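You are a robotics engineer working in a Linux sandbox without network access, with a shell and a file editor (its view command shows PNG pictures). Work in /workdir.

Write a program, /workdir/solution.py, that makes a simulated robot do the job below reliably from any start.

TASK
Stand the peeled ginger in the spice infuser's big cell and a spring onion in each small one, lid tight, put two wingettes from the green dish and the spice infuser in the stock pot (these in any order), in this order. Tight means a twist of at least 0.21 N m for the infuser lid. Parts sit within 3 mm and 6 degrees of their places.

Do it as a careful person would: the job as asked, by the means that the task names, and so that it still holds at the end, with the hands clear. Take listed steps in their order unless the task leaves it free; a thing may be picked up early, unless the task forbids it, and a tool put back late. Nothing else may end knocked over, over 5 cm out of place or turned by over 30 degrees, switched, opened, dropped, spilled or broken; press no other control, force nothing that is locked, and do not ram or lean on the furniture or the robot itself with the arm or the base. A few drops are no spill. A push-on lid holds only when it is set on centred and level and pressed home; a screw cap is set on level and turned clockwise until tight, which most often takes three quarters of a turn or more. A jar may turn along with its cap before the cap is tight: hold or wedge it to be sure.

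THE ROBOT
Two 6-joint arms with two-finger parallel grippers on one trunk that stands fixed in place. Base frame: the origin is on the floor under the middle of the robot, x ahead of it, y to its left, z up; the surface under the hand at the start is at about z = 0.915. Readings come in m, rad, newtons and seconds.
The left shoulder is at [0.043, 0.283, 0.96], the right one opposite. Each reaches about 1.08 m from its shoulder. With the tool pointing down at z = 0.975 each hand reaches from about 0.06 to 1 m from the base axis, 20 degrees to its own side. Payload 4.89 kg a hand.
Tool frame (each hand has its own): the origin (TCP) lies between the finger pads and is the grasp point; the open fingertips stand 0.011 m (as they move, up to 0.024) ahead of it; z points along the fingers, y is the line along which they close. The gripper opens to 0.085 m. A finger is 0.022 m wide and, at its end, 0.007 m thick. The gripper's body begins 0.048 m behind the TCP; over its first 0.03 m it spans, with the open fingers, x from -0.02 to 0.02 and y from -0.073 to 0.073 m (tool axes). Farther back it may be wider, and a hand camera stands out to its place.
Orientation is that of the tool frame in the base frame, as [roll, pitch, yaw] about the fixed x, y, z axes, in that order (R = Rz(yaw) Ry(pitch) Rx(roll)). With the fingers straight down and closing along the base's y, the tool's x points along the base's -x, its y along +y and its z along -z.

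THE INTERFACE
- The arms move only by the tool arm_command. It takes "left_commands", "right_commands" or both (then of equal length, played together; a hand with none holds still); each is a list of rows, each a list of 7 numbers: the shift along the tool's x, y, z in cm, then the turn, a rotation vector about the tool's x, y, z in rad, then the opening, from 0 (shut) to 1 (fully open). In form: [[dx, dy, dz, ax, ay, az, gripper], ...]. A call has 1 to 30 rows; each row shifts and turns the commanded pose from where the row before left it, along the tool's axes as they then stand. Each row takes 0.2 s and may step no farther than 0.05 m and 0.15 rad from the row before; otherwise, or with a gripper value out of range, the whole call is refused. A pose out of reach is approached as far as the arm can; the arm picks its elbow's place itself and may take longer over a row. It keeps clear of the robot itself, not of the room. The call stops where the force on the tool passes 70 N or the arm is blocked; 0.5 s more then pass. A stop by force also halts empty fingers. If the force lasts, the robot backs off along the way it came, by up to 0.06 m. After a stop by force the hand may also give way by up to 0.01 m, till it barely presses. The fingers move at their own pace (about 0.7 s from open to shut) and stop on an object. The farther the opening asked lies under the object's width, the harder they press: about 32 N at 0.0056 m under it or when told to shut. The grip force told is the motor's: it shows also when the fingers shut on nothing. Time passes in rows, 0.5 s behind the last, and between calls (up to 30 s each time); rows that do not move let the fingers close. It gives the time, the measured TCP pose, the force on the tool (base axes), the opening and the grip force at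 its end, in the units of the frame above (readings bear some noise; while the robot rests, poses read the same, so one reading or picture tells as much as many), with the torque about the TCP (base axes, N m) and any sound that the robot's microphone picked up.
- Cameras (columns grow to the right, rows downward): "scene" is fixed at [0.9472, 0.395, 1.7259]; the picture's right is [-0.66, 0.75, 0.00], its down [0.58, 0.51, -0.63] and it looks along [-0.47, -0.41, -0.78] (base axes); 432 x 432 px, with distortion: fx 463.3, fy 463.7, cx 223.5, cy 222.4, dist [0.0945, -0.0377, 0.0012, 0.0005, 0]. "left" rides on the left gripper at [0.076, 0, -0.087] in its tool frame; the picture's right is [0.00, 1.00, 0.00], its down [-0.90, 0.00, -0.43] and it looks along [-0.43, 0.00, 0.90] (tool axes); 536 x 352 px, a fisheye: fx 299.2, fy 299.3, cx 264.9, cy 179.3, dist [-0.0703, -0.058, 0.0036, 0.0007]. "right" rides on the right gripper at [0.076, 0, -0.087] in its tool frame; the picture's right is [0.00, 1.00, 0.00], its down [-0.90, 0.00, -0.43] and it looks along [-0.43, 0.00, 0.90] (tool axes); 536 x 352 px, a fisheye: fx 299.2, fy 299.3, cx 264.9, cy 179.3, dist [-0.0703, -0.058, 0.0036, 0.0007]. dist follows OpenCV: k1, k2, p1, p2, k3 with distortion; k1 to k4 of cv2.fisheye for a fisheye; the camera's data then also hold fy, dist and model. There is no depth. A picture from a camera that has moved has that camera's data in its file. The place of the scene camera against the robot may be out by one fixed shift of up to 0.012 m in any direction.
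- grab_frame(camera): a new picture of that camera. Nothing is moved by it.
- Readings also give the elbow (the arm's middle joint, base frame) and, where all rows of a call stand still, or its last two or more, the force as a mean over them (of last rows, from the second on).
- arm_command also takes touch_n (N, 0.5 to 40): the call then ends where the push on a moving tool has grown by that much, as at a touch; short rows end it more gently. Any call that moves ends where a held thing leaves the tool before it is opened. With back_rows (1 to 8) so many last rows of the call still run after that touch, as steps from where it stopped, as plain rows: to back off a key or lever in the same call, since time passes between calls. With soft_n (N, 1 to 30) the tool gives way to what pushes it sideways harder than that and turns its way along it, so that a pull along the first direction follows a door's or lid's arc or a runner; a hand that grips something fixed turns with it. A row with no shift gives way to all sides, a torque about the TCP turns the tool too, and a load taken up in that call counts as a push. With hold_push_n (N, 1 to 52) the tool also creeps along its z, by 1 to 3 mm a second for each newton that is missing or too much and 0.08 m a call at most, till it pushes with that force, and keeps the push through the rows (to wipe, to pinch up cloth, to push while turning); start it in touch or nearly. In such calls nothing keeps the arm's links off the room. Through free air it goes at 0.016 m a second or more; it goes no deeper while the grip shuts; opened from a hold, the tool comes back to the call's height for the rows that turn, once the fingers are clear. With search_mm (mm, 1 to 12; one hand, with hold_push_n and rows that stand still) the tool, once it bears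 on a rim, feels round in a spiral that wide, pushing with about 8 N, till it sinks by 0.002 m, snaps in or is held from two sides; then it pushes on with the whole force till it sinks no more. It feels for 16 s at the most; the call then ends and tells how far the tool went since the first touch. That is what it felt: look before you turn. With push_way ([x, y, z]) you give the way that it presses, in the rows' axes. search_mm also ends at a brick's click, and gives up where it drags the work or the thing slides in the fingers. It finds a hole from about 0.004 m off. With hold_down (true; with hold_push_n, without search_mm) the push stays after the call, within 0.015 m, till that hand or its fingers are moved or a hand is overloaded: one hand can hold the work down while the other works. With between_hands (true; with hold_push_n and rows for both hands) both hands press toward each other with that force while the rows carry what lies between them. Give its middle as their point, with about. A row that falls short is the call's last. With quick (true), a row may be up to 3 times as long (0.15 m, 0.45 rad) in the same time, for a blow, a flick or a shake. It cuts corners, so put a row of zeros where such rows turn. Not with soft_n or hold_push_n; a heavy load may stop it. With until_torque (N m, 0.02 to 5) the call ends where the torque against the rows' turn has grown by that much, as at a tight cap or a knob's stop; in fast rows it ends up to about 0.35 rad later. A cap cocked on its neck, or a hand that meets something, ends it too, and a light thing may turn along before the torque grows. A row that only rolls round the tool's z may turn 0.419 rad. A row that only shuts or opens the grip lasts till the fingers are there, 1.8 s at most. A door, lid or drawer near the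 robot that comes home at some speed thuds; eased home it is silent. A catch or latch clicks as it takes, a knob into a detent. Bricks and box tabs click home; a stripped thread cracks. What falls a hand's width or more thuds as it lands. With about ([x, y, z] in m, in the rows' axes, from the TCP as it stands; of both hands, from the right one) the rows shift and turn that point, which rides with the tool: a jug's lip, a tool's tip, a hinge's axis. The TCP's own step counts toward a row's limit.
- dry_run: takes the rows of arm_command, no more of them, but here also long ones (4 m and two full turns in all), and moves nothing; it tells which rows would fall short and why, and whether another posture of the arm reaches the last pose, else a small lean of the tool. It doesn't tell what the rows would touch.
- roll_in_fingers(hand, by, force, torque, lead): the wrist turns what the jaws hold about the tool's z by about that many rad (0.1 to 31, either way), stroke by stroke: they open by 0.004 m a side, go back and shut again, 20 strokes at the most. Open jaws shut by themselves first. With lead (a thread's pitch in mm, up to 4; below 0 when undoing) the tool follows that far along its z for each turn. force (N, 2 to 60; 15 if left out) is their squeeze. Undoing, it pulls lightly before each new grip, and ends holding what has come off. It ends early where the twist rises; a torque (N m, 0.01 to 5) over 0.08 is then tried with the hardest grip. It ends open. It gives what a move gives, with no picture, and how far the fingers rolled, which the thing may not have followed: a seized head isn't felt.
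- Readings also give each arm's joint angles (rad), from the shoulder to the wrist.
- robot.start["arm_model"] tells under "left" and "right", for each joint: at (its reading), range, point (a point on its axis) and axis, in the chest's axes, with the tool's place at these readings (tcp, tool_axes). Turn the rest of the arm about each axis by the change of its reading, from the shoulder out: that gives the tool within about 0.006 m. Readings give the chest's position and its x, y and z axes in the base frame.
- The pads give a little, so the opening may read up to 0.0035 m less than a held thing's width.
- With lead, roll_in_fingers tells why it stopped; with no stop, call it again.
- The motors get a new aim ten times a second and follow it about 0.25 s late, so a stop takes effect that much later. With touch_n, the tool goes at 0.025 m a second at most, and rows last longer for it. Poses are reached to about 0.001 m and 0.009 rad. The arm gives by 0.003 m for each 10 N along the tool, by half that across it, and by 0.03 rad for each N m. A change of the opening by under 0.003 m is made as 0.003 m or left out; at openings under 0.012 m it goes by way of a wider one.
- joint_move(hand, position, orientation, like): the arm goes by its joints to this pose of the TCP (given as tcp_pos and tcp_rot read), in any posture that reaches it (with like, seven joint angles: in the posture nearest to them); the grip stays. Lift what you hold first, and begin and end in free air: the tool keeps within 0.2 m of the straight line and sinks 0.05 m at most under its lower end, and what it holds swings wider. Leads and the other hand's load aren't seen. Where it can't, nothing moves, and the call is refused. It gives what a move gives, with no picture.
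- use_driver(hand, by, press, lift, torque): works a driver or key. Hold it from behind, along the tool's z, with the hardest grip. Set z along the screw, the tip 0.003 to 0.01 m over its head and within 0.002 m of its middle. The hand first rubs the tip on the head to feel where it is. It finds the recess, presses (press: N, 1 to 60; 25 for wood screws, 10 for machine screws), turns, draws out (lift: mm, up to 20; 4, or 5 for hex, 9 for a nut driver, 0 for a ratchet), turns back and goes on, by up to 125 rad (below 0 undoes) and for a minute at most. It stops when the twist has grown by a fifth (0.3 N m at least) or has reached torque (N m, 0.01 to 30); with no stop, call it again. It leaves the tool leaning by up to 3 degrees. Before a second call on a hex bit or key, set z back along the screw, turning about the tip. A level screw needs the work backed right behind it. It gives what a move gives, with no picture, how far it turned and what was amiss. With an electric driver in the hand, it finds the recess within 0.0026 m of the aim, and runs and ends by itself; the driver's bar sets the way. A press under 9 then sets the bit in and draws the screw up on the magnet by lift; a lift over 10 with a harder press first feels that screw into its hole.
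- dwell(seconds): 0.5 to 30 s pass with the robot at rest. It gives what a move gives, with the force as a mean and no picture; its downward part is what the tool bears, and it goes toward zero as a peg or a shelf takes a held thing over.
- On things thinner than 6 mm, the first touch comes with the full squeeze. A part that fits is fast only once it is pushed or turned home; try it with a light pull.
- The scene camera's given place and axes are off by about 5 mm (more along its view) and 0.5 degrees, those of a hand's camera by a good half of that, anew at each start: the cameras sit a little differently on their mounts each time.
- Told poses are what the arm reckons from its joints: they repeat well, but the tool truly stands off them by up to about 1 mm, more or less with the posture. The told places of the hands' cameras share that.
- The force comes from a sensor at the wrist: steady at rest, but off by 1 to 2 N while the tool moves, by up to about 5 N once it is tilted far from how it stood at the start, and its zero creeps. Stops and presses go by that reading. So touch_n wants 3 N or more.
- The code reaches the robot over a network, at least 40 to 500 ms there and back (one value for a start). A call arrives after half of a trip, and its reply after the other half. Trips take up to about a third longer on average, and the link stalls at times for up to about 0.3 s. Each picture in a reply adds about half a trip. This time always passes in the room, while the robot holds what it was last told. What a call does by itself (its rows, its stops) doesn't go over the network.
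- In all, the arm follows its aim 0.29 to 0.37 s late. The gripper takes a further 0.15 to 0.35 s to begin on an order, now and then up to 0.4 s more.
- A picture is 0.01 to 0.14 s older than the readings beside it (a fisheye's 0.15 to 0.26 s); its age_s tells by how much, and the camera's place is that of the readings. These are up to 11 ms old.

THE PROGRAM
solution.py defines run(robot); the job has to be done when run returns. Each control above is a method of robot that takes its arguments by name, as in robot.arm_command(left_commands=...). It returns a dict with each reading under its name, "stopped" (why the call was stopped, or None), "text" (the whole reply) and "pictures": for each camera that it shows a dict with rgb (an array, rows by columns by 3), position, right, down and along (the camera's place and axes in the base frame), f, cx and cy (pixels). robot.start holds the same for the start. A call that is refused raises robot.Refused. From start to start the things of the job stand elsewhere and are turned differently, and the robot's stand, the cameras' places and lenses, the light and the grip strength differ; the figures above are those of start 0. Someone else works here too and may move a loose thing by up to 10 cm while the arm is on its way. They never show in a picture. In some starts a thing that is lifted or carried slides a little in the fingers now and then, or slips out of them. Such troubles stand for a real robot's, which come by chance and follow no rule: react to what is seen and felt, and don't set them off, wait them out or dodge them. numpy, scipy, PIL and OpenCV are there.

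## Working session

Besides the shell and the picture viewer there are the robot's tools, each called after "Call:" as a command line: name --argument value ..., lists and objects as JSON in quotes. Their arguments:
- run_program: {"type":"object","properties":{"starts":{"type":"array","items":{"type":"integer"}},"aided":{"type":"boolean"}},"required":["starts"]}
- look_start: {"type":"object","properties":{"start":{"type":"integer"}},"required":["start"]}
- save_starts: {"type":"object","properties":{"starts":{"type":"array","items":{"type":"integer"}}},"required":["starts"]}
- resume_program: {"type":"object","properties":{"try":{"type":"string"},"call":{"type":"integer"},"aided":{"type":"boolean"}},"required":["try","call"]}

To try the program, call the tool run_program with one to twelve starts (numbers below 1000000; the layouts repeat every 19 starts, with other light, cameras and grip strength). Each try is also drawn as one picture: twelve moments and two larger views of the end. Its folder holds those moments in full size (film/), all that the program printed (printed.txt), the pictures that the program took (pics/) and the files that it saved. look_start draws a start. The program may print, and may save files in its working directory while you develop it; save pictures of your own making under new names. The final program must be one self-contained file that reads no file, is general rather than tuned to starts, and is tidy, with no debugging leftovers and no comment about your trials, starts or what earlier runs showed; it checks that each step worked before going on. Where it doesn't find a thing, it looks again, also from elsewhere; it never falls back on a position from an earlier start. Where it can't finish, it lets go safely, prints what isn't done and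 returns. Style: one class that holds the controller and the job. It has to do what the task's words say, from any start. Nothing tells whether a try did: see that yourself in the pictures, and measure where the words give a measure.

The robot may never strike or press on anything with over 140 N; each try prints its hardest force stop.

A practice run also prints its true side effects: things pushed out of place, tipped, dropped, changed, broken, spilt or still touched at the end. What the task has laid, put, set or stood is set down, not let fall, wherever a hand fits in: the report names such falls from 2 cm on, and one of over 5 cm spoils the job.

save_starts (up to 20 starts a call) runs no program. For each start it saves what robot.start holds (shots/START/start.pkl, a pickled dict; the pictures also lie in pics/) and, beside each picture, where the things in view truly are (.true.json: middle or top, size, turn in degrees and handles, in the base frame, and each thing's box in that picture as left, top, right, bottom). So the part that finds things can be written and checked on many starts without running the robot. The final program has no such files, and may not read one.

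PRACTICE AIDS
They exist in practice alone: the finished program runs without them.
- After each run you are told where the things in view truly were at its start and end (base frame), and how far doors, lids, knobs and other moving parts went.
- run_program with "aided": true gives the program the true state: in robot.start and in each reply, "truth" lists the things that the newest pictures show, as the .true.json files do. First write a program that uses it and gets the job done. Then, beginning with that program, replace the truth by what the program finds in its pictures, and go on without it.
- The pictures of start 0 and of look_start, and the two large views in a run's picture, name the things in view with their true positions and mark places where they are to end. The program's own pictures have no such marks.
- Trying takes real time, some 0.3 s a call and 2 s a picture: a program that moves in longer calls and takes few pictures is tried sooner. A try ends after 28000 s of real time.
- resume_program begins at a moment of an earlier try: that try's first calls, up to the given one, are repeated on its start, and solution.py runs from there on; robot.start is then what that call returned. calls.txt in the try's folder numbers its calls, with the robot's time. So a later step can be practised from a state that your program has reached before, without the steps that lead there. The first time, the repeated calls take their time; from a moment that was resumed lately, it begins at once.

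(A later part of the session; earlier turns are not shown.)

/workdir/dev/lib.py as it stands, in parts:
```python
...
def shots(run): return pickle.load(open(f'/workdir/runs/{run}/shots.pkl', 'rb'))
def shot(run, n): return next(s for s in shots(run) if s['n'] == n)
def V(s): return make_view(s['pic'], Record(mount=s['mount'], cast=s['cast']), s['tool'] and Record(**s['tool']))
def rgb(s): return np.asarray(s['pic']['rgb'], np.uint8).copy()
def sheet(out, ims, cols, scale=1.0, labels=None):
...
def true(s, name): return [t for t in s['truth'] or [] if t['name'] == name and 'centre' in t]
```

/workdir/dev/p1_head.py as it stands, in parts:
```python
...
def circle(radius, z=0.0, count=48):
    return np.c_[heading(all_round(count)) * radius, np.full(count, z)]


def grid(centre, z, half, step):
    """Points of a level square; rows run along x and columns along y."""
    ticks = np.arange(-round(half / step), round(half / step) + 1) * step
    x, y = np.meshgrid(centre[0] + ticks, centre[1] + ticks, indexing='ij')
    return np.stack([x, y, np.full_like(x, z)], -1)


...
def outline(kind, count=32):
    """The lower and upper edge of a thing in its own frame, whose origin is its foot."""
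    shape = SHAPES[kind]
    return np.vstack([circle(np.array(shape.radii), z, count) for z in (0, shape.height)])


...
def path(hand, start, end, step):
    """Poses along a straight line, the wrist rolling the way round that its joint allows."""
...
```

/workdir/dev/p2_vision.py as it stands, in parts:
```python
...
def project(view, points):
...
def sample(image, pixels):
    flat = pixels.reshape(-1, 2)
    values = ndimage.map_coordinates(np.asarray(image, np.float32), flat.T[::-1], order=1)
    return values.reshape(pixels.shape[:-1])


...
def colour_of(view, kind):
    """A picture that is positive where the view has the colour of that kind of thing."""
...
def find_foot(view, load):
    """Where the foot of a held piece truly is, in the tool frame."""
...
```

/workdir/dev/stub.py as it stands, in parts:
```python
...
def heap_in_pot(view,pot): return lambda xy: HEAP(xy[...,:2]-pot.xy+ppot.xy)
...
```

View /tmp/s.png

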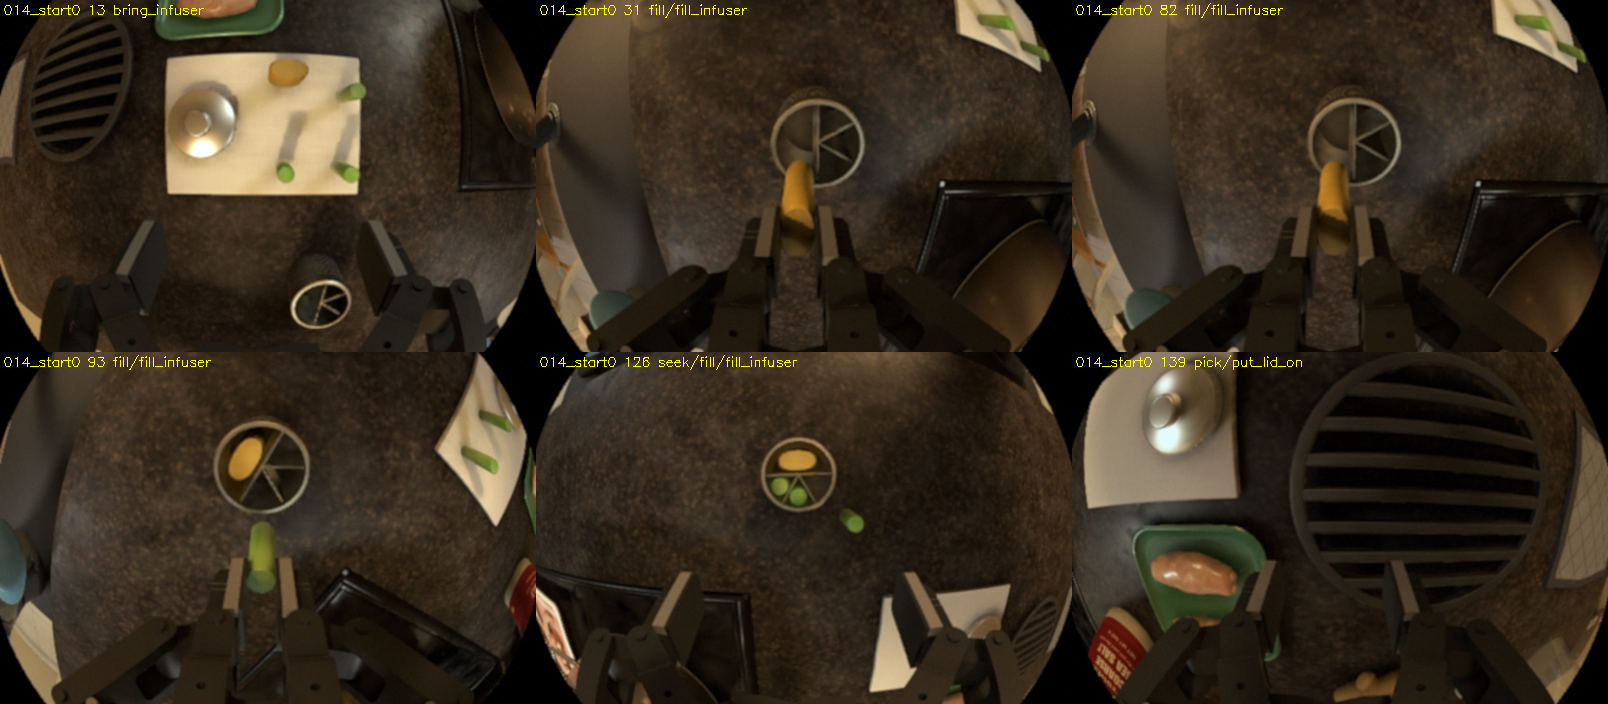

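```bash
cd /workdir && cat > dev/log.sh <<'EOF'
#!/bin/bash
sed -n "$2p" /workdir/runs/$1/printed.txt | sed "s/the force on the tool changed by as much as.*/TOUCH/; s/array//g; s/'//g; s/(left hand)://; s/(right hand)://; s/  */ /g; s/move, //" | cut -c1-200
EOF
chmod +x dev/log.sh; dev/log.sh 014_start16 54,66; echo ...; dev/log.sh 014_start16 92,115; echo; dev/log.sh 014_start7 66,80; echo ...; dev/log.sh 014_start7 104,179
```

```text
 cells [(1.0, -1, 0.99), (0.5, 0, 0.94), (0.5, 0, 0.91), None]
[59 133s] choose plan_grasp left (([0.7218, 0.1088, 0.988 ]), (0.17796733342595328, ([0., 0.])), cost, 0.01, gap, 0.1155) 0.0s
[61 136s] spot onion (([0.7239, 0.1088]), yaw, 73, tilt, 0.0, {misfit: 0.0007}, err [1.9 1.8] true z 0.947 yaw -90.0 tilt 0)
[61 136s] choose plan_grasp left (([0.7239, 0.1088, 0.988 ]), (0.22849598562162468, ([0., 0.])), cost, 0.01, gap, 0.1146) 0.0s
[62 141s] left [lower] 20 {touch_n: 4} off [ 0.5 -0.7 0.1] z 0.9881 F [1.0, -0.8, 1.4] Mz 0.01 w 0.0372 0.0 
[63 142s] left [set_fingers] 1 {} off [ 0.4 -0.5 0.2] z 0.9882 F [0.9, -1.1, 1.3] Mz 0.0 w 0.0127 10.0 
[65 145s] spot infuser (([ 0.5724, -0.0003]), yaw, 61, tilt, 0.0, {rim: 0.9594, dividers: 0.6924}, err [-0.6 -0.3] true z 0.945 yaw -1.0 tilt 0)
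[65 145s] seat foot [ 0.529 0.1941 65.2 ]
[66 151s] left [seat] 30 {touch_n: 3} off [-0.3 -0.3 33.4] z 1.0334 F [0.6, -0.2, 2.2] Mz -0.01 w 0.0127 10.2 row 21 TOUCH
[67 152s] left [rise] 1 {} off [-0.1 -0.4 -0.1] z 1.0373 F [0.2, 0.7, 0.8] Mz -0.03 w 0.0127 10.1 
[68 154s] left [seat] 17 {touch_n: 3} off [-0.1 -0.2 33.4] z 1.0334 F [0.7, 0.0, 1.5] Mz 0.0 w 0.0127 9.9 row 8 TOUCH
[69 155s] left [rise] 1 {} off [-0.2 0.2 -0.4] z 1.037 F [-0.1, -0.1, 0.5] Mz -0.01 w 0.0127 10.2 
[70 157s] left [seat] 17 {touch_n: 3} off [ 0.3 0.2 33.2] z 1.0332 F [0.1, -0.1, 2.1] Mz 0.01 w 0.0127 10.6 row 8 TOUCH
...
[96 197s] left [seat] 17 {touch_n: 3} off [ 0.3 -0.1 33.4] z 1.0334 F [-1.5, 0.5, 1.8] Mz 0.0 w 0.0127 10.0 row 8 TOUCH
[97 198s] left [rise] 1 {} off [ 0.5 -0.1 -0.1] z 1.0373 F [0.2, 0.5, 0.9] Mz -0.02 w 0.0127 10.0 
[98 200s] left [seat] 17 {touch_n: 3} off [-0.3 0. 33.2] z 1.0332 F [0.6, -0.1, 1.3] Mz -0.01 w 0.0127 10.0 row 7 TOUCH
[99 201s] left [rise] 1 {} off [-0.5 0.1 0.4] z 1.0376 F [0.9, -0.3, 0.2] Mz -0.03 w 0.0127 10.0 
Trying again: the onion does not go into its place.
[100 203s] choose set_down left (([0.5728, 0.0905, 0.9802]), (2.2252947962927694, ([0., 0.])), cost, 0.92, gap, 0.0438) 0.0s
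[102 208s] left [lower] 14 {touch_n: 3} off [0.6 0.1 6.1] z 0.9803 F [0.2, -0.2, 1.5] Mz 0.0 w 0.0127 10.7 row 13 TOUCH
[103 210s] left [set_fingers] 1 {} off [0.5 0. 0. ] z 0.9803 F [0.3, 0.2, 0.9] Mz 0.01 w 0.0293 0.1 
[105 212s] right [set_fingers] 1 {} off [-0.6 0.4 0.3] z 1.1604 F [0.7, -0.1, 0.7] Mz 0.0 w 0.0853 0.1 
[106 213s] right [rise] 1 {} off [-0.4 0.3 0.3] z 1.1604 F [0.8, -0.2, 0.7] Mz 0.01 w 0.0853 0.0 
[108 217s] spot infuser (([0.5727, 0.0012]), yaw, 0, tilt, 0.0, {rim: 0.9476, dividers: 0.6557}, err [-0.3 0.2] true z 0.945 yaw -1.0 tilt 0)
 cells [(1.3, 1, 0.99), (0.6, 0, 0.95), (0.4, 0, 0.92), None]
[108 217s] choose plan_grasp left (([0.5729, 0.09 , 0.98 ]), (0.1308996938995743, ([0., 0.])), cost, 0.0, gap, 0.0311) 0.0s
[110 220s] spot onion (([0.5746, 0.0897]), yaw, -4, tilt, 0.0, {misfit: 0.0004}, err [0.6 0.7] true z 0.939 yaw 25.0 tilt 0)
[110 220s] choose plan_grasp left (([0.5746, 0.0897, 0.98 ]), (0.18504758624266354, ([0., 0.])), cost, 0.01, gap, 0.0312) 0.0s
[111 226s] left [lower] 20 {touch_n: 4} off [-0.1 -0.1 -0.2] z 0.9798 F [-0.7, -0.6, 0.4] Mz -0.01 w 0.0372 0.0 
[112 227s] left [set_fingers] 1 {} off [-0.1 -0.1 -0.3] z 0.9797 F [-0.6, -0.4, 0.6] Mz 0.01 w 0.0127 10.1 
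[114 230s] spot infuser (([0.5728, 0.001 ]), yaw, 0, tilt, 0.0, {rim: 0.9622, dividers: 0.6895}, err [-0.2 0. ] true z 0.945 yaw -1.0 tilt 0)
[114 230s] seat foot [-0.9895 0.3634 64.7 ]
[115 237s] left [seat] 27 {touch_n: 3} off [-0. 0.3 0.3] z 1.0003 F [1.0, -0.5, 1.0] Mz 0.01 w 0.0127 10.0 
[116 238s] left [set_fingers] 1 {} off [-0. 0.3 0.2] z 1.0003 F [1.1, -0.5, 1.3] Mz 0.01 w 0.0253 0.1 
[119 242s] spot infuser (([0.5726, 0.0012]), yaw, 0, tilt, 0.0, {rim: 0.9783, dividers: 0.6986}, err [-0.4 0.2] true z 0.945 yaw 0.0 tilt 0)
 cells [(1.6, -1, 0.99), (0.5, 0, 0.94), (0.4, 0, 0.88), (0.4, 0, 0.9)]
[119 242s] STEP put_lid_on

[70 156s] STEP put_lid_on
[70 156s] choose plan_grasp left (([0.6108, 0.2976, 0.9643]), (0.0, ([0., 0.])), cost, 0.0, gap, 0.2398) 0.0s
[72 160s] spot lid (([0.6077, 0.2994]), yaw, 0, tilt, 0.0, {score: 0.6424}, err [-0.3 -0.6] true z 0.935 yaw 161.0 tilt 13)
[72 160s] choose plan_grasp left (([0.6077, 0.2994, 0.9643]), (0.0, ([0., 0.])), cost, 0.0, gap, 0.2416) 0.0s
[73 164s] left [lower] 20 {touch_n: 4} off [ 0.4 0.2 -0.3] z 0.964 F [0.3, 0.5, 0.0] Mz 0.0 w 0.0465 0.0 
[74 166s] left [set_fingers] 1 {} off [ 0.3 0.1 -0.1] z 0.9641 F [0.4, 0.4, 0.1] Mz 0.01 w 0.0221 30.5 
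[76 170s] spot infuser (([ 0.4665, -0.0008]), yaw, 3, tilt, 0.0, {rim: 0.8743, dividers: 0.9207}, err [-1.5 -0.8] true z 0.945 yaw 2.0 tilt 0)
[76 170s] seat foot [ 2.8291 -1.5171 41.0863]
[77 174s] left [seat] 22 {touch_n: 3} off [ 0.4 -0.3 14.1] z 1.0232 F [-0.2, 0.4, -0.5] Mz -0.01 w 0.0216 30.6 row 14 TOUCH
[78 175s] left [rise] 1 {} off [ 0.1 -0.2 -0.1] z 1.0271 F [-0.4, 0.4, -0.4] Mz -0.02 w 0.0216 31.5 
[79 177s] left [seat] 15 {touch_n: 3} off [ 0.3 0.3 13.5] z 1.0226 F [0.1, 0.3, -0.5] Mz 0.0 w 0.0216 30.4 row 8 TOUCH
[80 178s] left [rise] 1 {} off [0.4 0.2 0. ] z 1.0266 F [0.1, -0.4, 0.0] Mz -0.01 w 0.0216 31.0 
[81 180s] left [seat] 14 {touch_n: 3} off [-0.1 0.2 12.1] z 1.0212 F [-0.3, 0.1, 0.2] Mz -0.01 w 0.0216 31.4 row 8 TOUCH
[82 181s] left [rise] 1 {} off [-0.1 0.1 0.1] z 1.0253 F [0.1, 0.7, -0.1] Mz -0.01 w 0.0216 30.9 
[83 183s] left [seat] 13 {touch_n: 3} off [ 0.3 0.1 12. ] z 1.0211 F [-0.9, 0.3, 0.0] Mz 0.0 w 0.0216 30.4 row 8 TOUCH
...
[107 219s] left [seat] 10 {touch_n: 3} off [-0.2 -0.1 6.3] z 1.0154 F [0.3, 0.2, 0.5] Mz -0.01 w 0.0213 30.9 row 9 TOUCH
[108 220s] left [rise] 1 {} off [-0.1 -0.1 0. ] z 1.0194 F [0.1, 0.1, 0.1] Mz -0.02 w 0.0213 30.3 
[109 222s] left [seat] 9 {touch_n: 3} off [-0.1 0.2 6.1] z 1.0152 F [0.0, 0.8, -0.5] Mz 0.0 w 0.0213 30.5 row 7 TOUCH
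[110 223s] left [rise] 1 {} off [-0. -0. 0.2] z 1.0194 F [-0.1, 0.0, -1.0] Mz -0.02 w 0.0213 31.0 
Trying again: the lid does not go into its place.
[111 224s] choose set_down left (([0.4665, 0.092 , 0.9561]), (1.9634954084936211, ([0., 0.])), cost, 0.91, gap, 0.0331) 0.0s
[113 230s] left [lower] 16 {touch_n: 3} off [-0.4 0.4 11.7] z 0.9618 F [0.2, 0.6, 0.6] Mz 0.02 w 0.0213 30.3 row 12 TOUCH
[114 231s] left [set_fingers] 1 {} off [-0.3 0.3 0. ] z 0.9618 F [-0.1, 0.6, 0.2] Mz 0.01 w 0.0381 0.1 
[116 233s] right [set_fingers] 1 {} off [ 0.1 -0.2 -0.3] z 1.1596 F [0.0, 0.9, 0.6] Mz 0.01 w 0.0851 0.1 
[117 234s] right [rise] 1 {} off [ 0. -0.2 -0.2] z 1.1596 F [-0.1, 1.0, 0.3] Mz 0.01 w 0.0851 0.0 
[117 234s] choose plan_grasp left (([0.469 , 0.09 , 0.9563]), (1.9634954084936211, ([0., 0.])), cost, 0.0, gap, 0.0403) 0.0s
[119 236s] spot lid (([0.4661, 0.0918]), yaw, 0, tilt, 0.0, {score: 0.8472}, err [-0.9 -0.2] true z 0.929 yaw -86.0 tilt 0)
[119 236s] choose plan_grasp left (([0.4661, 0.0918, 0.9563]), (1.832595714594046, ([0., 0.])), cost, 0.02, gap, 0.0471) 0.0s
[120 240s] left [lower] 19 {touch_n: 4} off [-0.1 -0.1 -0.3] z 0.956 F [0.1, 0.4, -0.2] Mz -0.01 w 0.0459 0.0 
[121 242s] left [set_fingers] 1 {} off [-0. -0. -0.1] z 0.9561 F [-0.2, 0.5, 0.0] Mz -0.01 w 0.0216 30.8 
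[123 244s] spot infuser (([0.4657, 0.0016]), yaw, 4, tilt, 0.0, {rim: 0.8082, dividers: 0.8042}, err [-1.3 -0.4] true z 0.945 yaw 4.0 tilt 0)
[123 244s] seat foot [ 0.4301 1.2443 41.0959]
[124 250s] left [seat] 22 {touch_n: 3} off [0.2 0.6 1.2] z 1.0103 F [0.0, 0.4, 0.0] Mz 0.0 w 0.0216 30.7 row 22 TOUCH
[125 255s] left [twist, put_lid_on] 21 {hold_push_n: 10, until_torque: 0.25} off [ 1.1 -0. -1.9] z 1.0084 F [-0.8, 1.1, 9.2] Mz 0.04 w 0.0216 30.7 
[126 256s] left [rise] 1 {} off [ 0.8 -0. -0.2] z 1.0084 F [-0.3, 0.8, 3.4] Mz 0.01 w 0.0216 31.1 
[127 257s] left [set_fingers] 1 {} off [-0.2 0.3 -1.9] z 1.0067 F [-0.2, 0.0, 0.2] Mz 0.0 w 0.0333 0.0 
[129 262s] left [set_fingers] 1 {} off [ 0.2 0.2 -1.1] z 1.0069 F [0.5, 0.3, 0.1] Mz -0.01 w 0.0221 30.8 
[130 267s] left [twist, put_lid_on] 18 {hold_push_n: 12, until_torque: 0.25} off [ 0.7 -0.3 -2.9] z 1.0049 F [-1.3, 2.1, 10.5] Mz 0.07 w 0.0221 30.9 
[131 268s] left [rise] 1 {} off [ 0.4 -0. -0.5] z 1.0049 F [1.0, 0.5, 4.5] Mz -0.01 w 0.0221 30.9 
[132 269s] left [set_fingers] 1 {} off [ 0.4 -0.1 -0.4] z 1.0049 F [-0.2, 0.6, 0.0] Mz -0.01 w 0.0339 0.0 
[133 271s] STEP tighten
[135 273s] spot closed infuser (([0.468 , 0.0026]), yaw, 0, tilt, 0.0, {}, err [-0. -0.4] true z 0.945 yaw -28.0 tilt 0)
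[139 287s] right [lower] 25 {touch_n: 7} off [ 0.2 0.4 -0.4] z 0.9489 F [-0.5, 1.8, -1.0] Mz 0.01 w 0.0851 0.1 
[140 289s] right [set_fingers] 1 {} off [ 0.2 0.3 -0.2] z 0.949 F [-1.2, 1.6, -1.6] Mz -0.09 w 0.0529 30.5 
[142 291s] spot closed infuser (([0.4687, 0.0035]), yaw, 0, tilt, 0.0, {}, err [-0.3 0.5] true z 0.945 yaw -28.0 tilt 0)
[143 297s] left [lower] 23 {touch_n: 6} off [ 0. -0.1 -1.4] z 0.9841 F [0.2, 0.3, 0.2] Mz -0.02 w 0.0851 0.0 
[144 299s] left [set_fingers] 1 {} off [-0.4 -0.2 0.2] z 0.9854 F [-0.5, 0.4, 2.6] Mz -0.03 w 0.0608 30.9 
[145 303s] left [twist, tighten] 18 {until_torque: 0.33} off [-0.1 -0.2 0. ] z 0.9853 F [0.0, 0.9, -0.2] Mz -0.23 w 0.0608 30.4 row 8 the torque grew by the amount asked; the comm
[147 306s] left [set_fingers] 1 {} off [ 0.3 -0.7 -0. ] z 0.9853 F [0.2, 0.1, 0.1] Mz -0.01 w 0.0809 0.1 
The lid bears a twist of 0.39 N m.
[149 309s] right [set_fingers] 1 {} off [ 0.6 -0.5 -0.3] z 0.9489 F [-0.8, 1.9, -1.6] Mz -0.03 w 0.0832 0.2 
[152 317s] STEP <lambda>
[160 332s] mount right [ 1.7758 1.9163 1.6402 4.8172 2.4194 -1.6371] cast [0. 0.] [(closed infuser, ([0.4687, 0.0035])), (pot, ([ 0.7876, -0.1591])), (canister, ([0.897, 0.127]))] [0.649 0.225] [0.817
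[160 332s] STEP stow_infuser
[162 336s] choose stow_infuser right (([ 0.7815, -0.1684, 1.0128]), (-2.0943951023931957, ([0.05 , 0.0866])), cost, 0.62, gap, 0.0274) 0.0s
[162 336s] choose plan_grasp right (([0.4675, 0.0014, 1.0078]), (-2.0943951023931957, ([0.05 , 0.0866])), cost, 0.62, gap, 0.1615) 0.0s
[164 339s] spot closed infuser (([0.4677, 0.0043]), yaw, 0, tilt, 0.0, {}, err [-1.3 2.3] true z 0.945 yaw -28.0 tilt 0)
[164 339s] choose plan_grasp right (([0.4666, 0.0023, 1.0078]), (-2.0943951023931957, ([0.05 , 0.0866])), cost, 0.6, gap, 0.1627) 0.0s
[165 344s] right [lower] 21 {touch_n: 4} off [ 0.6 -0.6 0.5] z 1.0083 F [-0.2, -0.1, 0.6] Mz 0.0 w 0.0459 0.0 
[166 346s] right [set_fingers] 1 {} off [ 0.5 -0.5 0.5] z 1.0084 F [0.4, -0.3, 0.8] Mz 0.01 w 0.0216 31.0 
[169 365s] right [lower] 59 {touch_n: 4} off [ 0.1 -0.2 6. ] z 1.0138 F [-1.0, 1.2, -0.1] Mz 0.0 w 0.0216 30.9 row 28 TOUCH
[170 366s] right [set_fingers] 1 {} off [ 0.2 -0.2 0.1] z 1.0139 F [-0.5, -0.1, 0.4] Mz -0.01 w 0.0333 0.2 
[171 370s] STEP stow_wingette
[174 378s] spot wingette (([0.787, 0.267]), yaw, 82, tilt, 0.0, {score: 0.8408}, err [0. 0.] true z 0.931 yaw -95.0 tilt 0)
[174 378s] choose plan_grasp left (([0.787, 0.267, 0.946]), (1.4311699866353502, ([0., 0.])), cost, 0.06, gap, 0.009) 0.0s
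[176 383s] spot wingette (([0.787, 0.268]), yaw, 86, tilt, 0.0, {score: 0.8314}, err [0. 1.] true z 0.931 yaw -95.0 tilt 0)
[176 383s] choose plan_grasp left (([0.787, 0.268, 0.946]), (1.5009831567151235, ([0., 0.])), cost, 0.01, gap, 0.009) 0.0s
[177 388s] left [lower] 20 {touch_n: 4} off [-0.2 -0.4 0.3] z 0.9463 F [0.1, 0.2, 0.7] Mz -0.01 w 0.0501 0.1 
[178 390s] left [set_fingers] 1 {} off [-0.3 -0.4 0.3] z 0.9463 F [-0.3, -0.3, -0.2] Mz -0.01 w 0.0403 0.0 row 1 the held thing left the tool; the commanded p
Trying again: stopped in row 1 the held thing left the tool; the commanded pose is now the measured one.
[179 391s] left [set_fingers] 1 {} off [0. 0. 0.1] z 0.9464 F [0.0, 0.0, 0.0] Mz -0.01 w 0.0521 0.0 
[181 395s] right [set_fingers] 1 {} off [-0.3 1.3 -0.1] z 1.1599 F [0.0, -0.2, 0.2] Mz -0.01 w 0.0451 0.1 
[182 396s] right [rise] 1 {} off [-0.2 1. -0. ] z 1.1599 F [-0.4, -0.3, 0.3] Mz -0.01 w 0.0451 0.1 
[183 397s] right [go] 1 {} off [ 0. 0.2 -0.2] z 1.1598 F [-0.2, -0.2, 0.4] Mz 0.0 w 0.0451 0.0 
[183 397s] choose plan_grasp left (([0.787, 0.268, 0.946]), (1.5009831567151235, ([0., 0.])), cost, 0.0, gap, 0.009) 0.0s
[185 398s] spot wingette (([0.786, 0.268]), yaw, 82, tilt, 0.0, {score: 0.8319}, err [0. 1.] true z 0.931 yaw -96.0 tilt 0)
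[185 398s] choose plan_grasp left (([0.786, 0.268, 0.946]), (1.4311699866353502, ([0., 0.])), cost, 0.01, gap, 0.0099) 0.0s
[186 404s] left [lower] 20 {touch_n: 4} off [ 0.3 -0.4 0.5] z 0.9465 F [0.5, 0.8, -0.2] Mz 0.0 w 0.0493 0.0 
[187 405s] left [set_fingers] 1 {} off [ 0.1 -0.3 0.5] z 0.9466 F [0.3, 0.7, -0.3] Mz -0.01 w 0.0325 5.2 
[187 405s] choose set_down left (([0.629 , 0.185 , 0.9496]), (0.7853981633974483, ([0., 0.])), cost, 2.64, gap, 0.1622) 0.0s
[189 411s] left [lower] 13 {touch_n: 3} off [-0.2 -0.4 6.7] z 0.9503 F [0.1, 0.7, 1.1] Mz 0.0 w 0.0319 3.9 row 12 TOUCH
[190 412s] left [set_fingers] 1 {} off [-0.2 -0.3 -0.1] z 0.9502 F [0.2, 0.7, 0.6] Mz 0.0 w 0.0484 0.1 
[196 426s] choose plan_grasp right (([0.629, 0.185, 0.949]), (0.7853981633974483, ([0., 0.])), cost, 0.26, gap, 0.1002) 0.0s
[198 432s] spot wingette (([0.63 , 0.186]), yaw, 42, tilt, 0.0, {score: 0.8285}, err [2. 2.] true z 0.934 yaw -134.0 tilt 0)
[198 432s] choose plan_grasp right (([0.63 , 0.186, 0.949]), (0.7330382858376184, ([0., 0.])), cost, 0.01, gap, 0.1003) 0.0s
[199 437s] right [lower] 20 {touch_n: 4} off [ 0.6 0.1 -1.1] z 0.9479 F [-0.3, -0.9, 0.5] Mz 0.01 w 0.0501 0.1 
[200 438s] right [set_fingers] 1 {} off [ 0.5 -0. -0.6] z 0.9482 F [-0.3, -0.9, 1.4] Mz 0.01 w 0.0325 5.0 
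[200 438s] choose stow_wingette right (([ 0.8475, -0.1891, 0.9498]), (1.3692433441445403e-17, ([ 0.12, -0.12])), cost, 1.59, gap, 0.0049) 3.2s
[204 458s] right [lower] 57 {touch_n: 4} off [ 0.9 0.6 47.4] z 0.9922 F [-0.5, 0.0, -0.2] Mz 0.02 w 0.0328 5.4 row 6 TOUCH
[205 459s] right [set_fingers] 1 {} off [ 0.1 -0.5 0.6] z 0.9928 F [-1.5, 0.7, 0.9] Mz 0.05 w 0.0448 0.0 
[206 462s] STEP stow_wingette
```

```bash
cd /workdir && python3 - <<'EOF'
exec(open('dev/lib.py').read())
ims=[];L=[]
for r in ('014_start7','014_start11','014_start13'):
    for s in shots(r):
        if 'view_pot' in s['tag']:
            ims.append(rgb(s)[30:330,110:430]);L.append(f"{r} {s['n']}")
            print(r,s['n'],[(t['name'],t.get('centre'),t.get('size'),t.get('yaw'),t.get('tilt')) for t in s['truth'] if t['name'] in('stock pot','wingette','spice infuser') or (t['name']=='chicken wing' and s['n']<165 and r=='014_start7')])
sheet('/tmp/s.png',ims,3,1.7,L)
EOF
dev/log.sh 014_start11 118,124; dev/log.sh 014_start13 116,122
```

```text
014_start7 162 [('spice infuser', [0.469, 0.002, 0.945], [0.054, 0.054, 0.06], -28.0, 0), ('wingette', [0.851, 0.265, 0.931], [0.076, 0.034, 0.022], -87.0, 0), ('stock pot', None, [0.169, 0.169], -90.0, None), ('wingette', [0.787, 0.267, 0.931], [0.076, 0.033, 0.022], -95.0, 0), ('stock pot', [0.78, -0.167, 1.003], [0.255, 0.32, 0.175], -90.0, 0), ('chicken wing', [0.733, -0.204, 0.94], None, None, None), ('chicken wing', [0.839, -0.161, 0.936], None, None, None), ('chicken wing', [0.736, -0.428, 0.938], None, None, None), ('chicken wing', [0.792, -0.444, 0.943], None, None, None)]
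014_start7 194 [('spice infuser', [0.781, -0.166, 0.95], [0.054, 0.054, 0.06], -28.0, 0), ('wingette', [0.628, 0.184, 0.934], [0.076, 0.033, 0.022], -134.0, 0), ('stock pot', None, [0.169, 0.169], -90.0, None), ('wingette', [0.85, 0.265, 0.931], [0.076, 0.034, 0.022], -88.0, 0), ('stock pot', [0.78, -0.167, 1.003], [0.255, 0.32, 0.175], -90.0, 0)]
014_start7 218 [('spice infuser', [0.781, -0.165, 0.95], [0.054, 0.054, 0.06], -28.0, 0), ('wingette', [0.847, -0.198, 0.964], [0.076, 0.033, 0.022], -177.0, 17), ('stock pot', None, [0.169, 0.169], -90.0, None), ('wingette', [0.628, 0.183, 0.934], [0.076, 0.034, 0.022], -137.0, 0), ('stock pot', [0.78, -0.167, 1.003], [0.255, 0.32, 0.175], -90.0, 0)]
014_start11 116 [('spice infuser', [0.572, -0.002, 0.945], [0.054, 0.054, 0.06], -39.0, 0), ('wingette', [0.883, 0.315, 0.931], [0.076, 0.033, 0.022], -92.0, 0), ('stock pot', None, [0.169, 0.169], -90.0, None), ('wingette', [0.947, 0.318, 0.931], [0.076, 0.034, 0.022], -84.0, 0), ('stock pot', [0.88, -0.117, 1.003], [0.255, 0.32, 0.175], -90.0, 0)]
014_start11 139 [('spice infuser', [0.883, -0.115, 0.95], [0.054, 0.054, 0.06], -67.0, 0), ('wingette', [0.734, 0.234, 0.934], [0.076, 0.033, 0.022], -136.0, 0), ('wingette', [0.955, 0.317, 0.931], [0.076, 0.034, 0.022], -84.0, 0), ('stock pot', [0.88, -0.117, 1.003], [0.255, 0.32, 0.175], -90.0, 0)]
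014_start11 163 [('spice infuser', [0.883, -0.115, 0.95], [0.054, 0.054, 0.06], -67.0, 0), ('wingette', [0.864, -0.187, 0.933], [0.076, 0.033, 0.022], 77.0, 41), ('wingette', [0.734, 0.236, 0.934], [0.076, 0.034, 0.022], -139.0, 0), ('stock pot', [0.88, -0.117, 1.003], [0.255, 0.32, 0.175], -90.0, 0)]
014_start13 115 [('spice infuser', [0.516, -0.001, 0.945], [0.054, 0.054, 0.06], -31.0, 0), ('wingette', [0.823, 0.164, 0.931], [0.076, 0.033, 0.022], -95.0, 0), ('stock pot', None, [0.169, 0.169], -90.0, None), ('wingette', [0.887, 0.163, 0.931], [0.076, 0.034, 0.022], -87.0, 0), ('stock pot', [0.83, -0.267, 1.003], [0.255, 0.32, 0.175], -90.0, 0)]
014_start13 139 [('spice infuser', [0.831, -0.269, 0.95], [0.054, 0.054, 0.06], -60.0, 0), ('wingette', [0.673, 0.096, 0.934], [0.076, 0.034, 0.022], -160.0, 0), ('wingette', [0.823, 0.164, 0.931], [0.076, 0.033, 0.022], -95.0, 0), ('stock pot', [0.83, -0.267, 1.003], [0.255, 0.32, 0.175], -90.0, 0)]
014_start13 164 [('spice infuser', [0.831, -0.269, 0.95], [0.054, 0.054, 0.06], -60.0, 0), ('wingette', [0.89, -0.315, 0.963], [0.076, 0.034, 0.022], 98.0, 11), ('wingette', [0.672, 0.095, 0.934], [0.076, 0.033, 0.022], -154.0, 0), ('stock pot', [0.83, -0.267, 1.003], [0.255, 0.32, 0.175], -90.0, 0)]
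[143 349s] choose plan_grasp right (([0.7324, 0.231 , 0.9497]), (0.7330382858376185, ([0.2973, 0.2677])), cost, 2.41, gap, 0.0836) 0.0s
[144 354s] right [lower] 19 {touch_n: 4} off [ 0.7 -0. 0.7] z 0.9504 F [1.2, -0.2, 0.7] Mz 0.03 w 0.0504 0.1 
[145 356s] right [set_fingers] 1 {} off [ 0.6 -0. 0.6] z 0.9505 F [1.0, 0.1, 0.8] Mz 0.03 w 0.0324 5.1 
[145 356s] choose stow_wingette right (([ 0.8649, -0.1886, 0.9596]), (-2.094395102393196, ([ 0.24, -0.24])), cost, 2.46, gap, 0.0072) 4.0s
[149 377s] right [lower] 59 {touch_n: 4} off [-1.8 -0.7 56.1] z 1.0107 F [0.8, 1.2, -0.5] Mz -0.08 w 0.0324 5.1 row 5 TOUCH
[150 379s] right [set_fingers] 1 {} off [-1.3 -0.3 0.2] z 1.0109 F [1.5, 1.9, -0.4] Mz -0.11 w 0.0444 0.1 
[151 382s] STEP stow_wingette
[143 380s] choose plan_grasp right (([0.674 , 0.0983, 0.949 ]), (0.3839724354387525, ([0., 0.])), cost, 0.0, gap, 0.1256) 0.0s
[144 386s] right [lower] 21 {touch_n: 4} off [0. 0.3 0.5] z 0.9495 F [0.5, -0.2, 0.0] Mz 0.01 w 0.0504 0.0 
[145 388s] right [set_fingers] 1 {} off [0. 0.2 0.5] z 0.9496 F [0.5, -0.1, 0.6] Mz 0.01 w 0.0328 4.5 
[145 388s] choose stow_wingette right (([ 0.8866, -0.316 , 0.9515]), (-1.0471975511965976, ([ 0.24, -0. ])), cost, 1.33, gap, 0.0086) 2.6s
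[149 408s] right [lower] 59 {touch_n: 4} off [-0.1 0.3 52.9] z 0.9994 F [0.2, 0.3, -0.4] Mz 0.0 w 0.0324 3.1 row 5 TOUCH
[150 410s] right [set_fingers] 1 {} off [-0.1 0.3 0.2] z 0.9996 F [0.9, -0.5, -0.1] Mz 0.01 w 0.0448 0.1 
[151 413s] STEP stow_wingette
```

View /tmp/s.png

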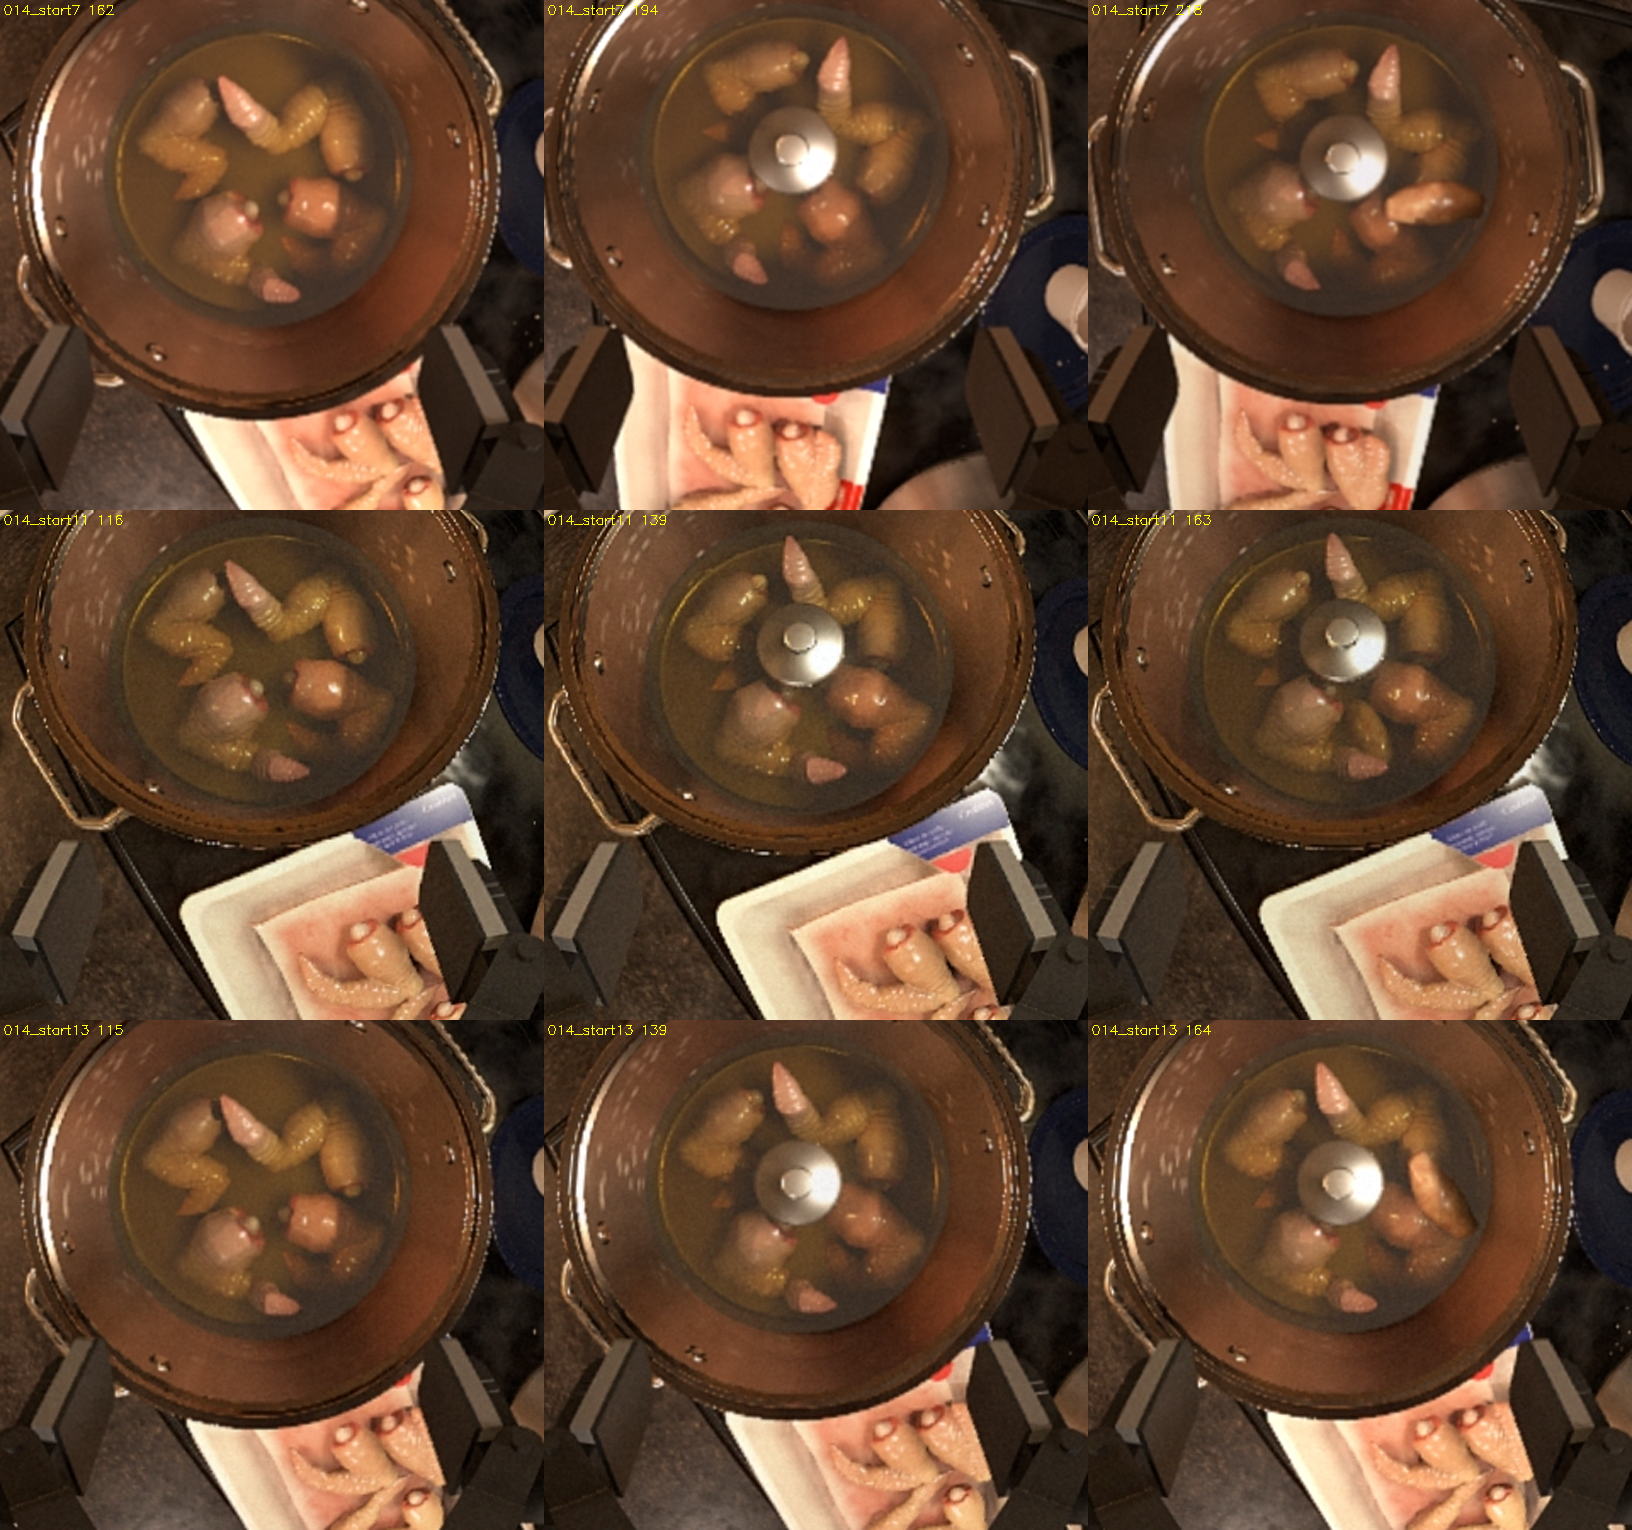

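```bash
cd /workdir && python3 - <<'EOF'
exec(open('dev/lib.py').read())
ims=[];L=[]
for r,ns in (('014_start7',(162,194)),('014_start11',(116,139)),('014_start13',(115,139))):
    for n in ns:
        s=shot(r,n); v=V(s); c=np.array(true(s,'stock pot')[0]['centre'][:2])
        P=grid(c,0.945,0.125,0.00065); px=project(v,P)
        im=np.dstack([sample(rgb(s)[...,k],px) for k in range(3)]); im=np.uint8(np.clip(im*1.6,0,255))
        im=np.ascontiguousarray(im[::-1,::-1]); m=im.shape[0]//2
        cv2.circle(im,(m,m),int(0.027/0.00065),(0,255,0),1); cv2.circle(im,(m,m),int(0.12/0.00065),(0,255,0),1)
        h=int(0.0845/0.00065); cv2.rectangle(im,(m-h,m-h),(m+h,m+h),(0,200,255),1)
        cv2.circle(im,(m-int(.066/.00065),m-int(.053/.00065)),int(0.027/0.00065),(0,255,0),1)
        ims.append(im);L.append(f'{r} {n}')
        if n==ns[0]:
            ins=np.linalg.norm(P[...,:2]-c,axis=-1)<0.11
            for name,M in (('tint',-v.tint),('heap',None)):
                if M is None: a=heap_in_pot(v,Record(xy=c))(P)
                else:
                    a=ndimage.gaussian_filter(sample(M,px),3); a=np.interp(a,np.percentile(a[ins],[5,99]),[0,1])*ins
                ims.append(np.uint8(255*a)[::-1,::-1]);L.append(name)
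sheet('/tmp/s.png',ims,4,1,L)
EOF
```

```text
(no output)
```

View /tmp/s.png

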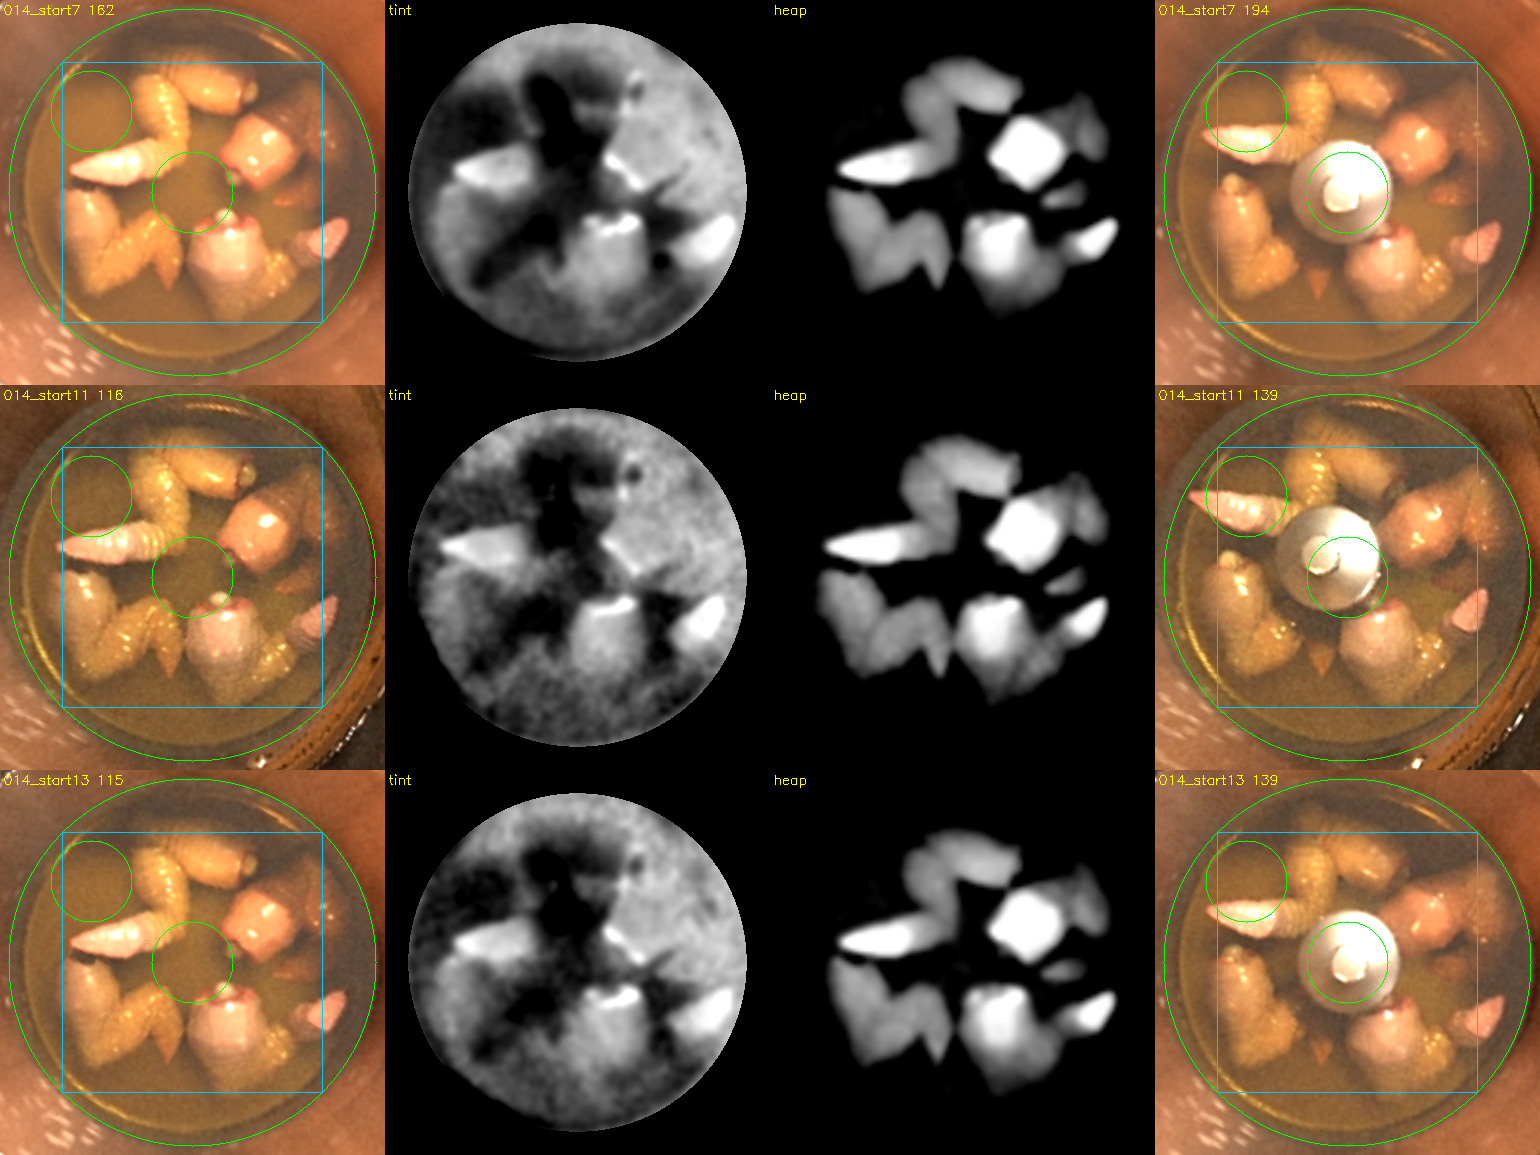

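```bash
cd /workdir && cat > dev/t_foot.py <<'EOF'
exec(open('/workdir/dev/lib.py').read())
ims=[];L=[];E=[]
runs=sorted(sum([glob.glob(f'/workdir/runs/{p}*') for p in sys.argv[1:]],[]))
for r in runs:
    r=os.path.basename(r)
    for s in shots(r):
        if s['tag'].startswith('fill/') and s['load']:
            v=V(s); load=Record(**s['load']); load.foot=load.foot*[0,0,1]; t=v.tool
            T=true(s,{'ginger':'peeled ginger piece','onion':'spring onion piece'}[load.kind])
            T=max(T,key=lambda t:t['centre'][2])
            tc=(np.array(T['centre'])-t.position)@t.axes
            f=find_foot(v,load)
            if f is not None: E.append([load.kind=='onion',*(f-tc)[:2]*1000])
            print(r,s['n'],load.kind,'true',(tc*1000).round(1),T.get('tilt'),'est',None if f is None else (f*1000).round(1))
            im=cv2.resize(rgb(s),None,fx=3,fy=3,interpolation=cv2.INTER_CUBIC)
            m=cv2.resize(np.minimum(colour_of(v,load.kind),v.clear-.1),None,fx=3,fy=3)>0
            cv2.drawContours(im,cv2.findContours(np.uint8(m),cv2.RETR_LIST,cv2.CHAIN_APPROX_NONE)[0],-1,(0,120,255),1)
            if f is not None:
                p=project(v,t.position+(f+outline(load.kind)@load.axes.T)@t.axes.T)
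                for q in p: cv2.circle(im,tuple(np.int32(q*3+1.5)),0,(255,255,255),1)
            ims.append(im[140*3:265*3,232*3:298*3]);L.append(f"{r[4:]} {s['n']}")
sheet('/tmp/s.png',ims[:24],8,1,L)
E=np.array(E)
for k in (0,1): print(k,E[E[:,0]==k].mean(0),E[E[:,0]==k].std(0),np.abs(E[E[:,0]==k]).max(0))
EOF
python3 dev/t_foot.py 014
```

```text
014_start0 31 ginger true [ 0.8  1.2 40.3] 1 est [10.4  4.7 65.2]
014_start0 82 ginger true [-1.5  1.4 43.6] 0 est [-1.4 -0.7 65.2]
014_start0 93 onion true [ 2.6  0.8 39.9] 0 est [ 2.8  0.1 64.6]
014_start0 106 onion true [ 1.4  0.5 40.3] 1 est [ 2.6  0.7 65.2]
014_start0 132 onion true [ 1.3 -0.3 40.7] 1 est [ 0.9 -0.1 64.9]
014_start11 31 ginger true [-0.8 -0.6 39.9] 0 est [-1.1 -0.4 64.5]
014_start11 42 onion true [ 3.2  0.3 40.2] 1 est [ 1.8 -2.1 64.7]
014_start11 53 onion true [ 4.4  0.7 40.7] 1 est [ 3.8  0.1 65.5]
014_start11 64 onion true [ 1.6 -0.2 41.4] 1 est [ 0.8 -0.9 65.6]
014_start13 32 ginger true [-0.3 -0.5 40.4] 1 est [-2.1 -0.1 64.2]
014_start13 43 onion true [ 1.   0.4 41.1] 0 est [ 1.4 -0.2 65.5]
014_start13 54 onion true [ 1.8 -0.7 40.4] 1 est [ 1.1  0.3 64.8]
014_start13 65 onion true [ 1.9 -0.1 41.6] 1 est [ 0.7 -0.5 65.6]
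014_start16 32 ginger true [ 0.3  0.3 39.8] 1 est [-1.7 -0.1 64.7]
014_start16 43 onion true [ 1.8 -1.  39.9] 1 est [ 0.5 -1.6 64.9]
014_start16 54 onion true [ 2.6 -0.9 40.6] 0 est [ 2.7  0.5 64.9]
014_start16 65 onion true [ 2.6  0.  41. ] 1 est [ 0.5  0.2 65.2]
014_start16 114 onion true [ 0.6  0.1 39.9] 1 est [-1.   0.4 64.7]
014_start7 32 ginger true [-0.4 -0.8 40.8] 1 est [-2.4 -0.9 64.9]
014_start7 43 onion true [ 2.1 -0.  40. ] 1 est [ 2.6 -1.3 65. ]
014_start7 54 onion true [ 0.8 -0.3 40.3] 1 est [ 1.7  0.3 65.3]
014_start7 65 onion true [ 1.  -0.9 40.5] 2 est [ 0.2 -1.1 65.7]
0 [0.     0.612  0.2409] [0.     4.1107 1.6437] [0.     9.604  3.4396]
1 [ 1.     -0.4816 -0.2181] [0.     0.9243 0.8653] [1.     2.1128 2.4039]
```

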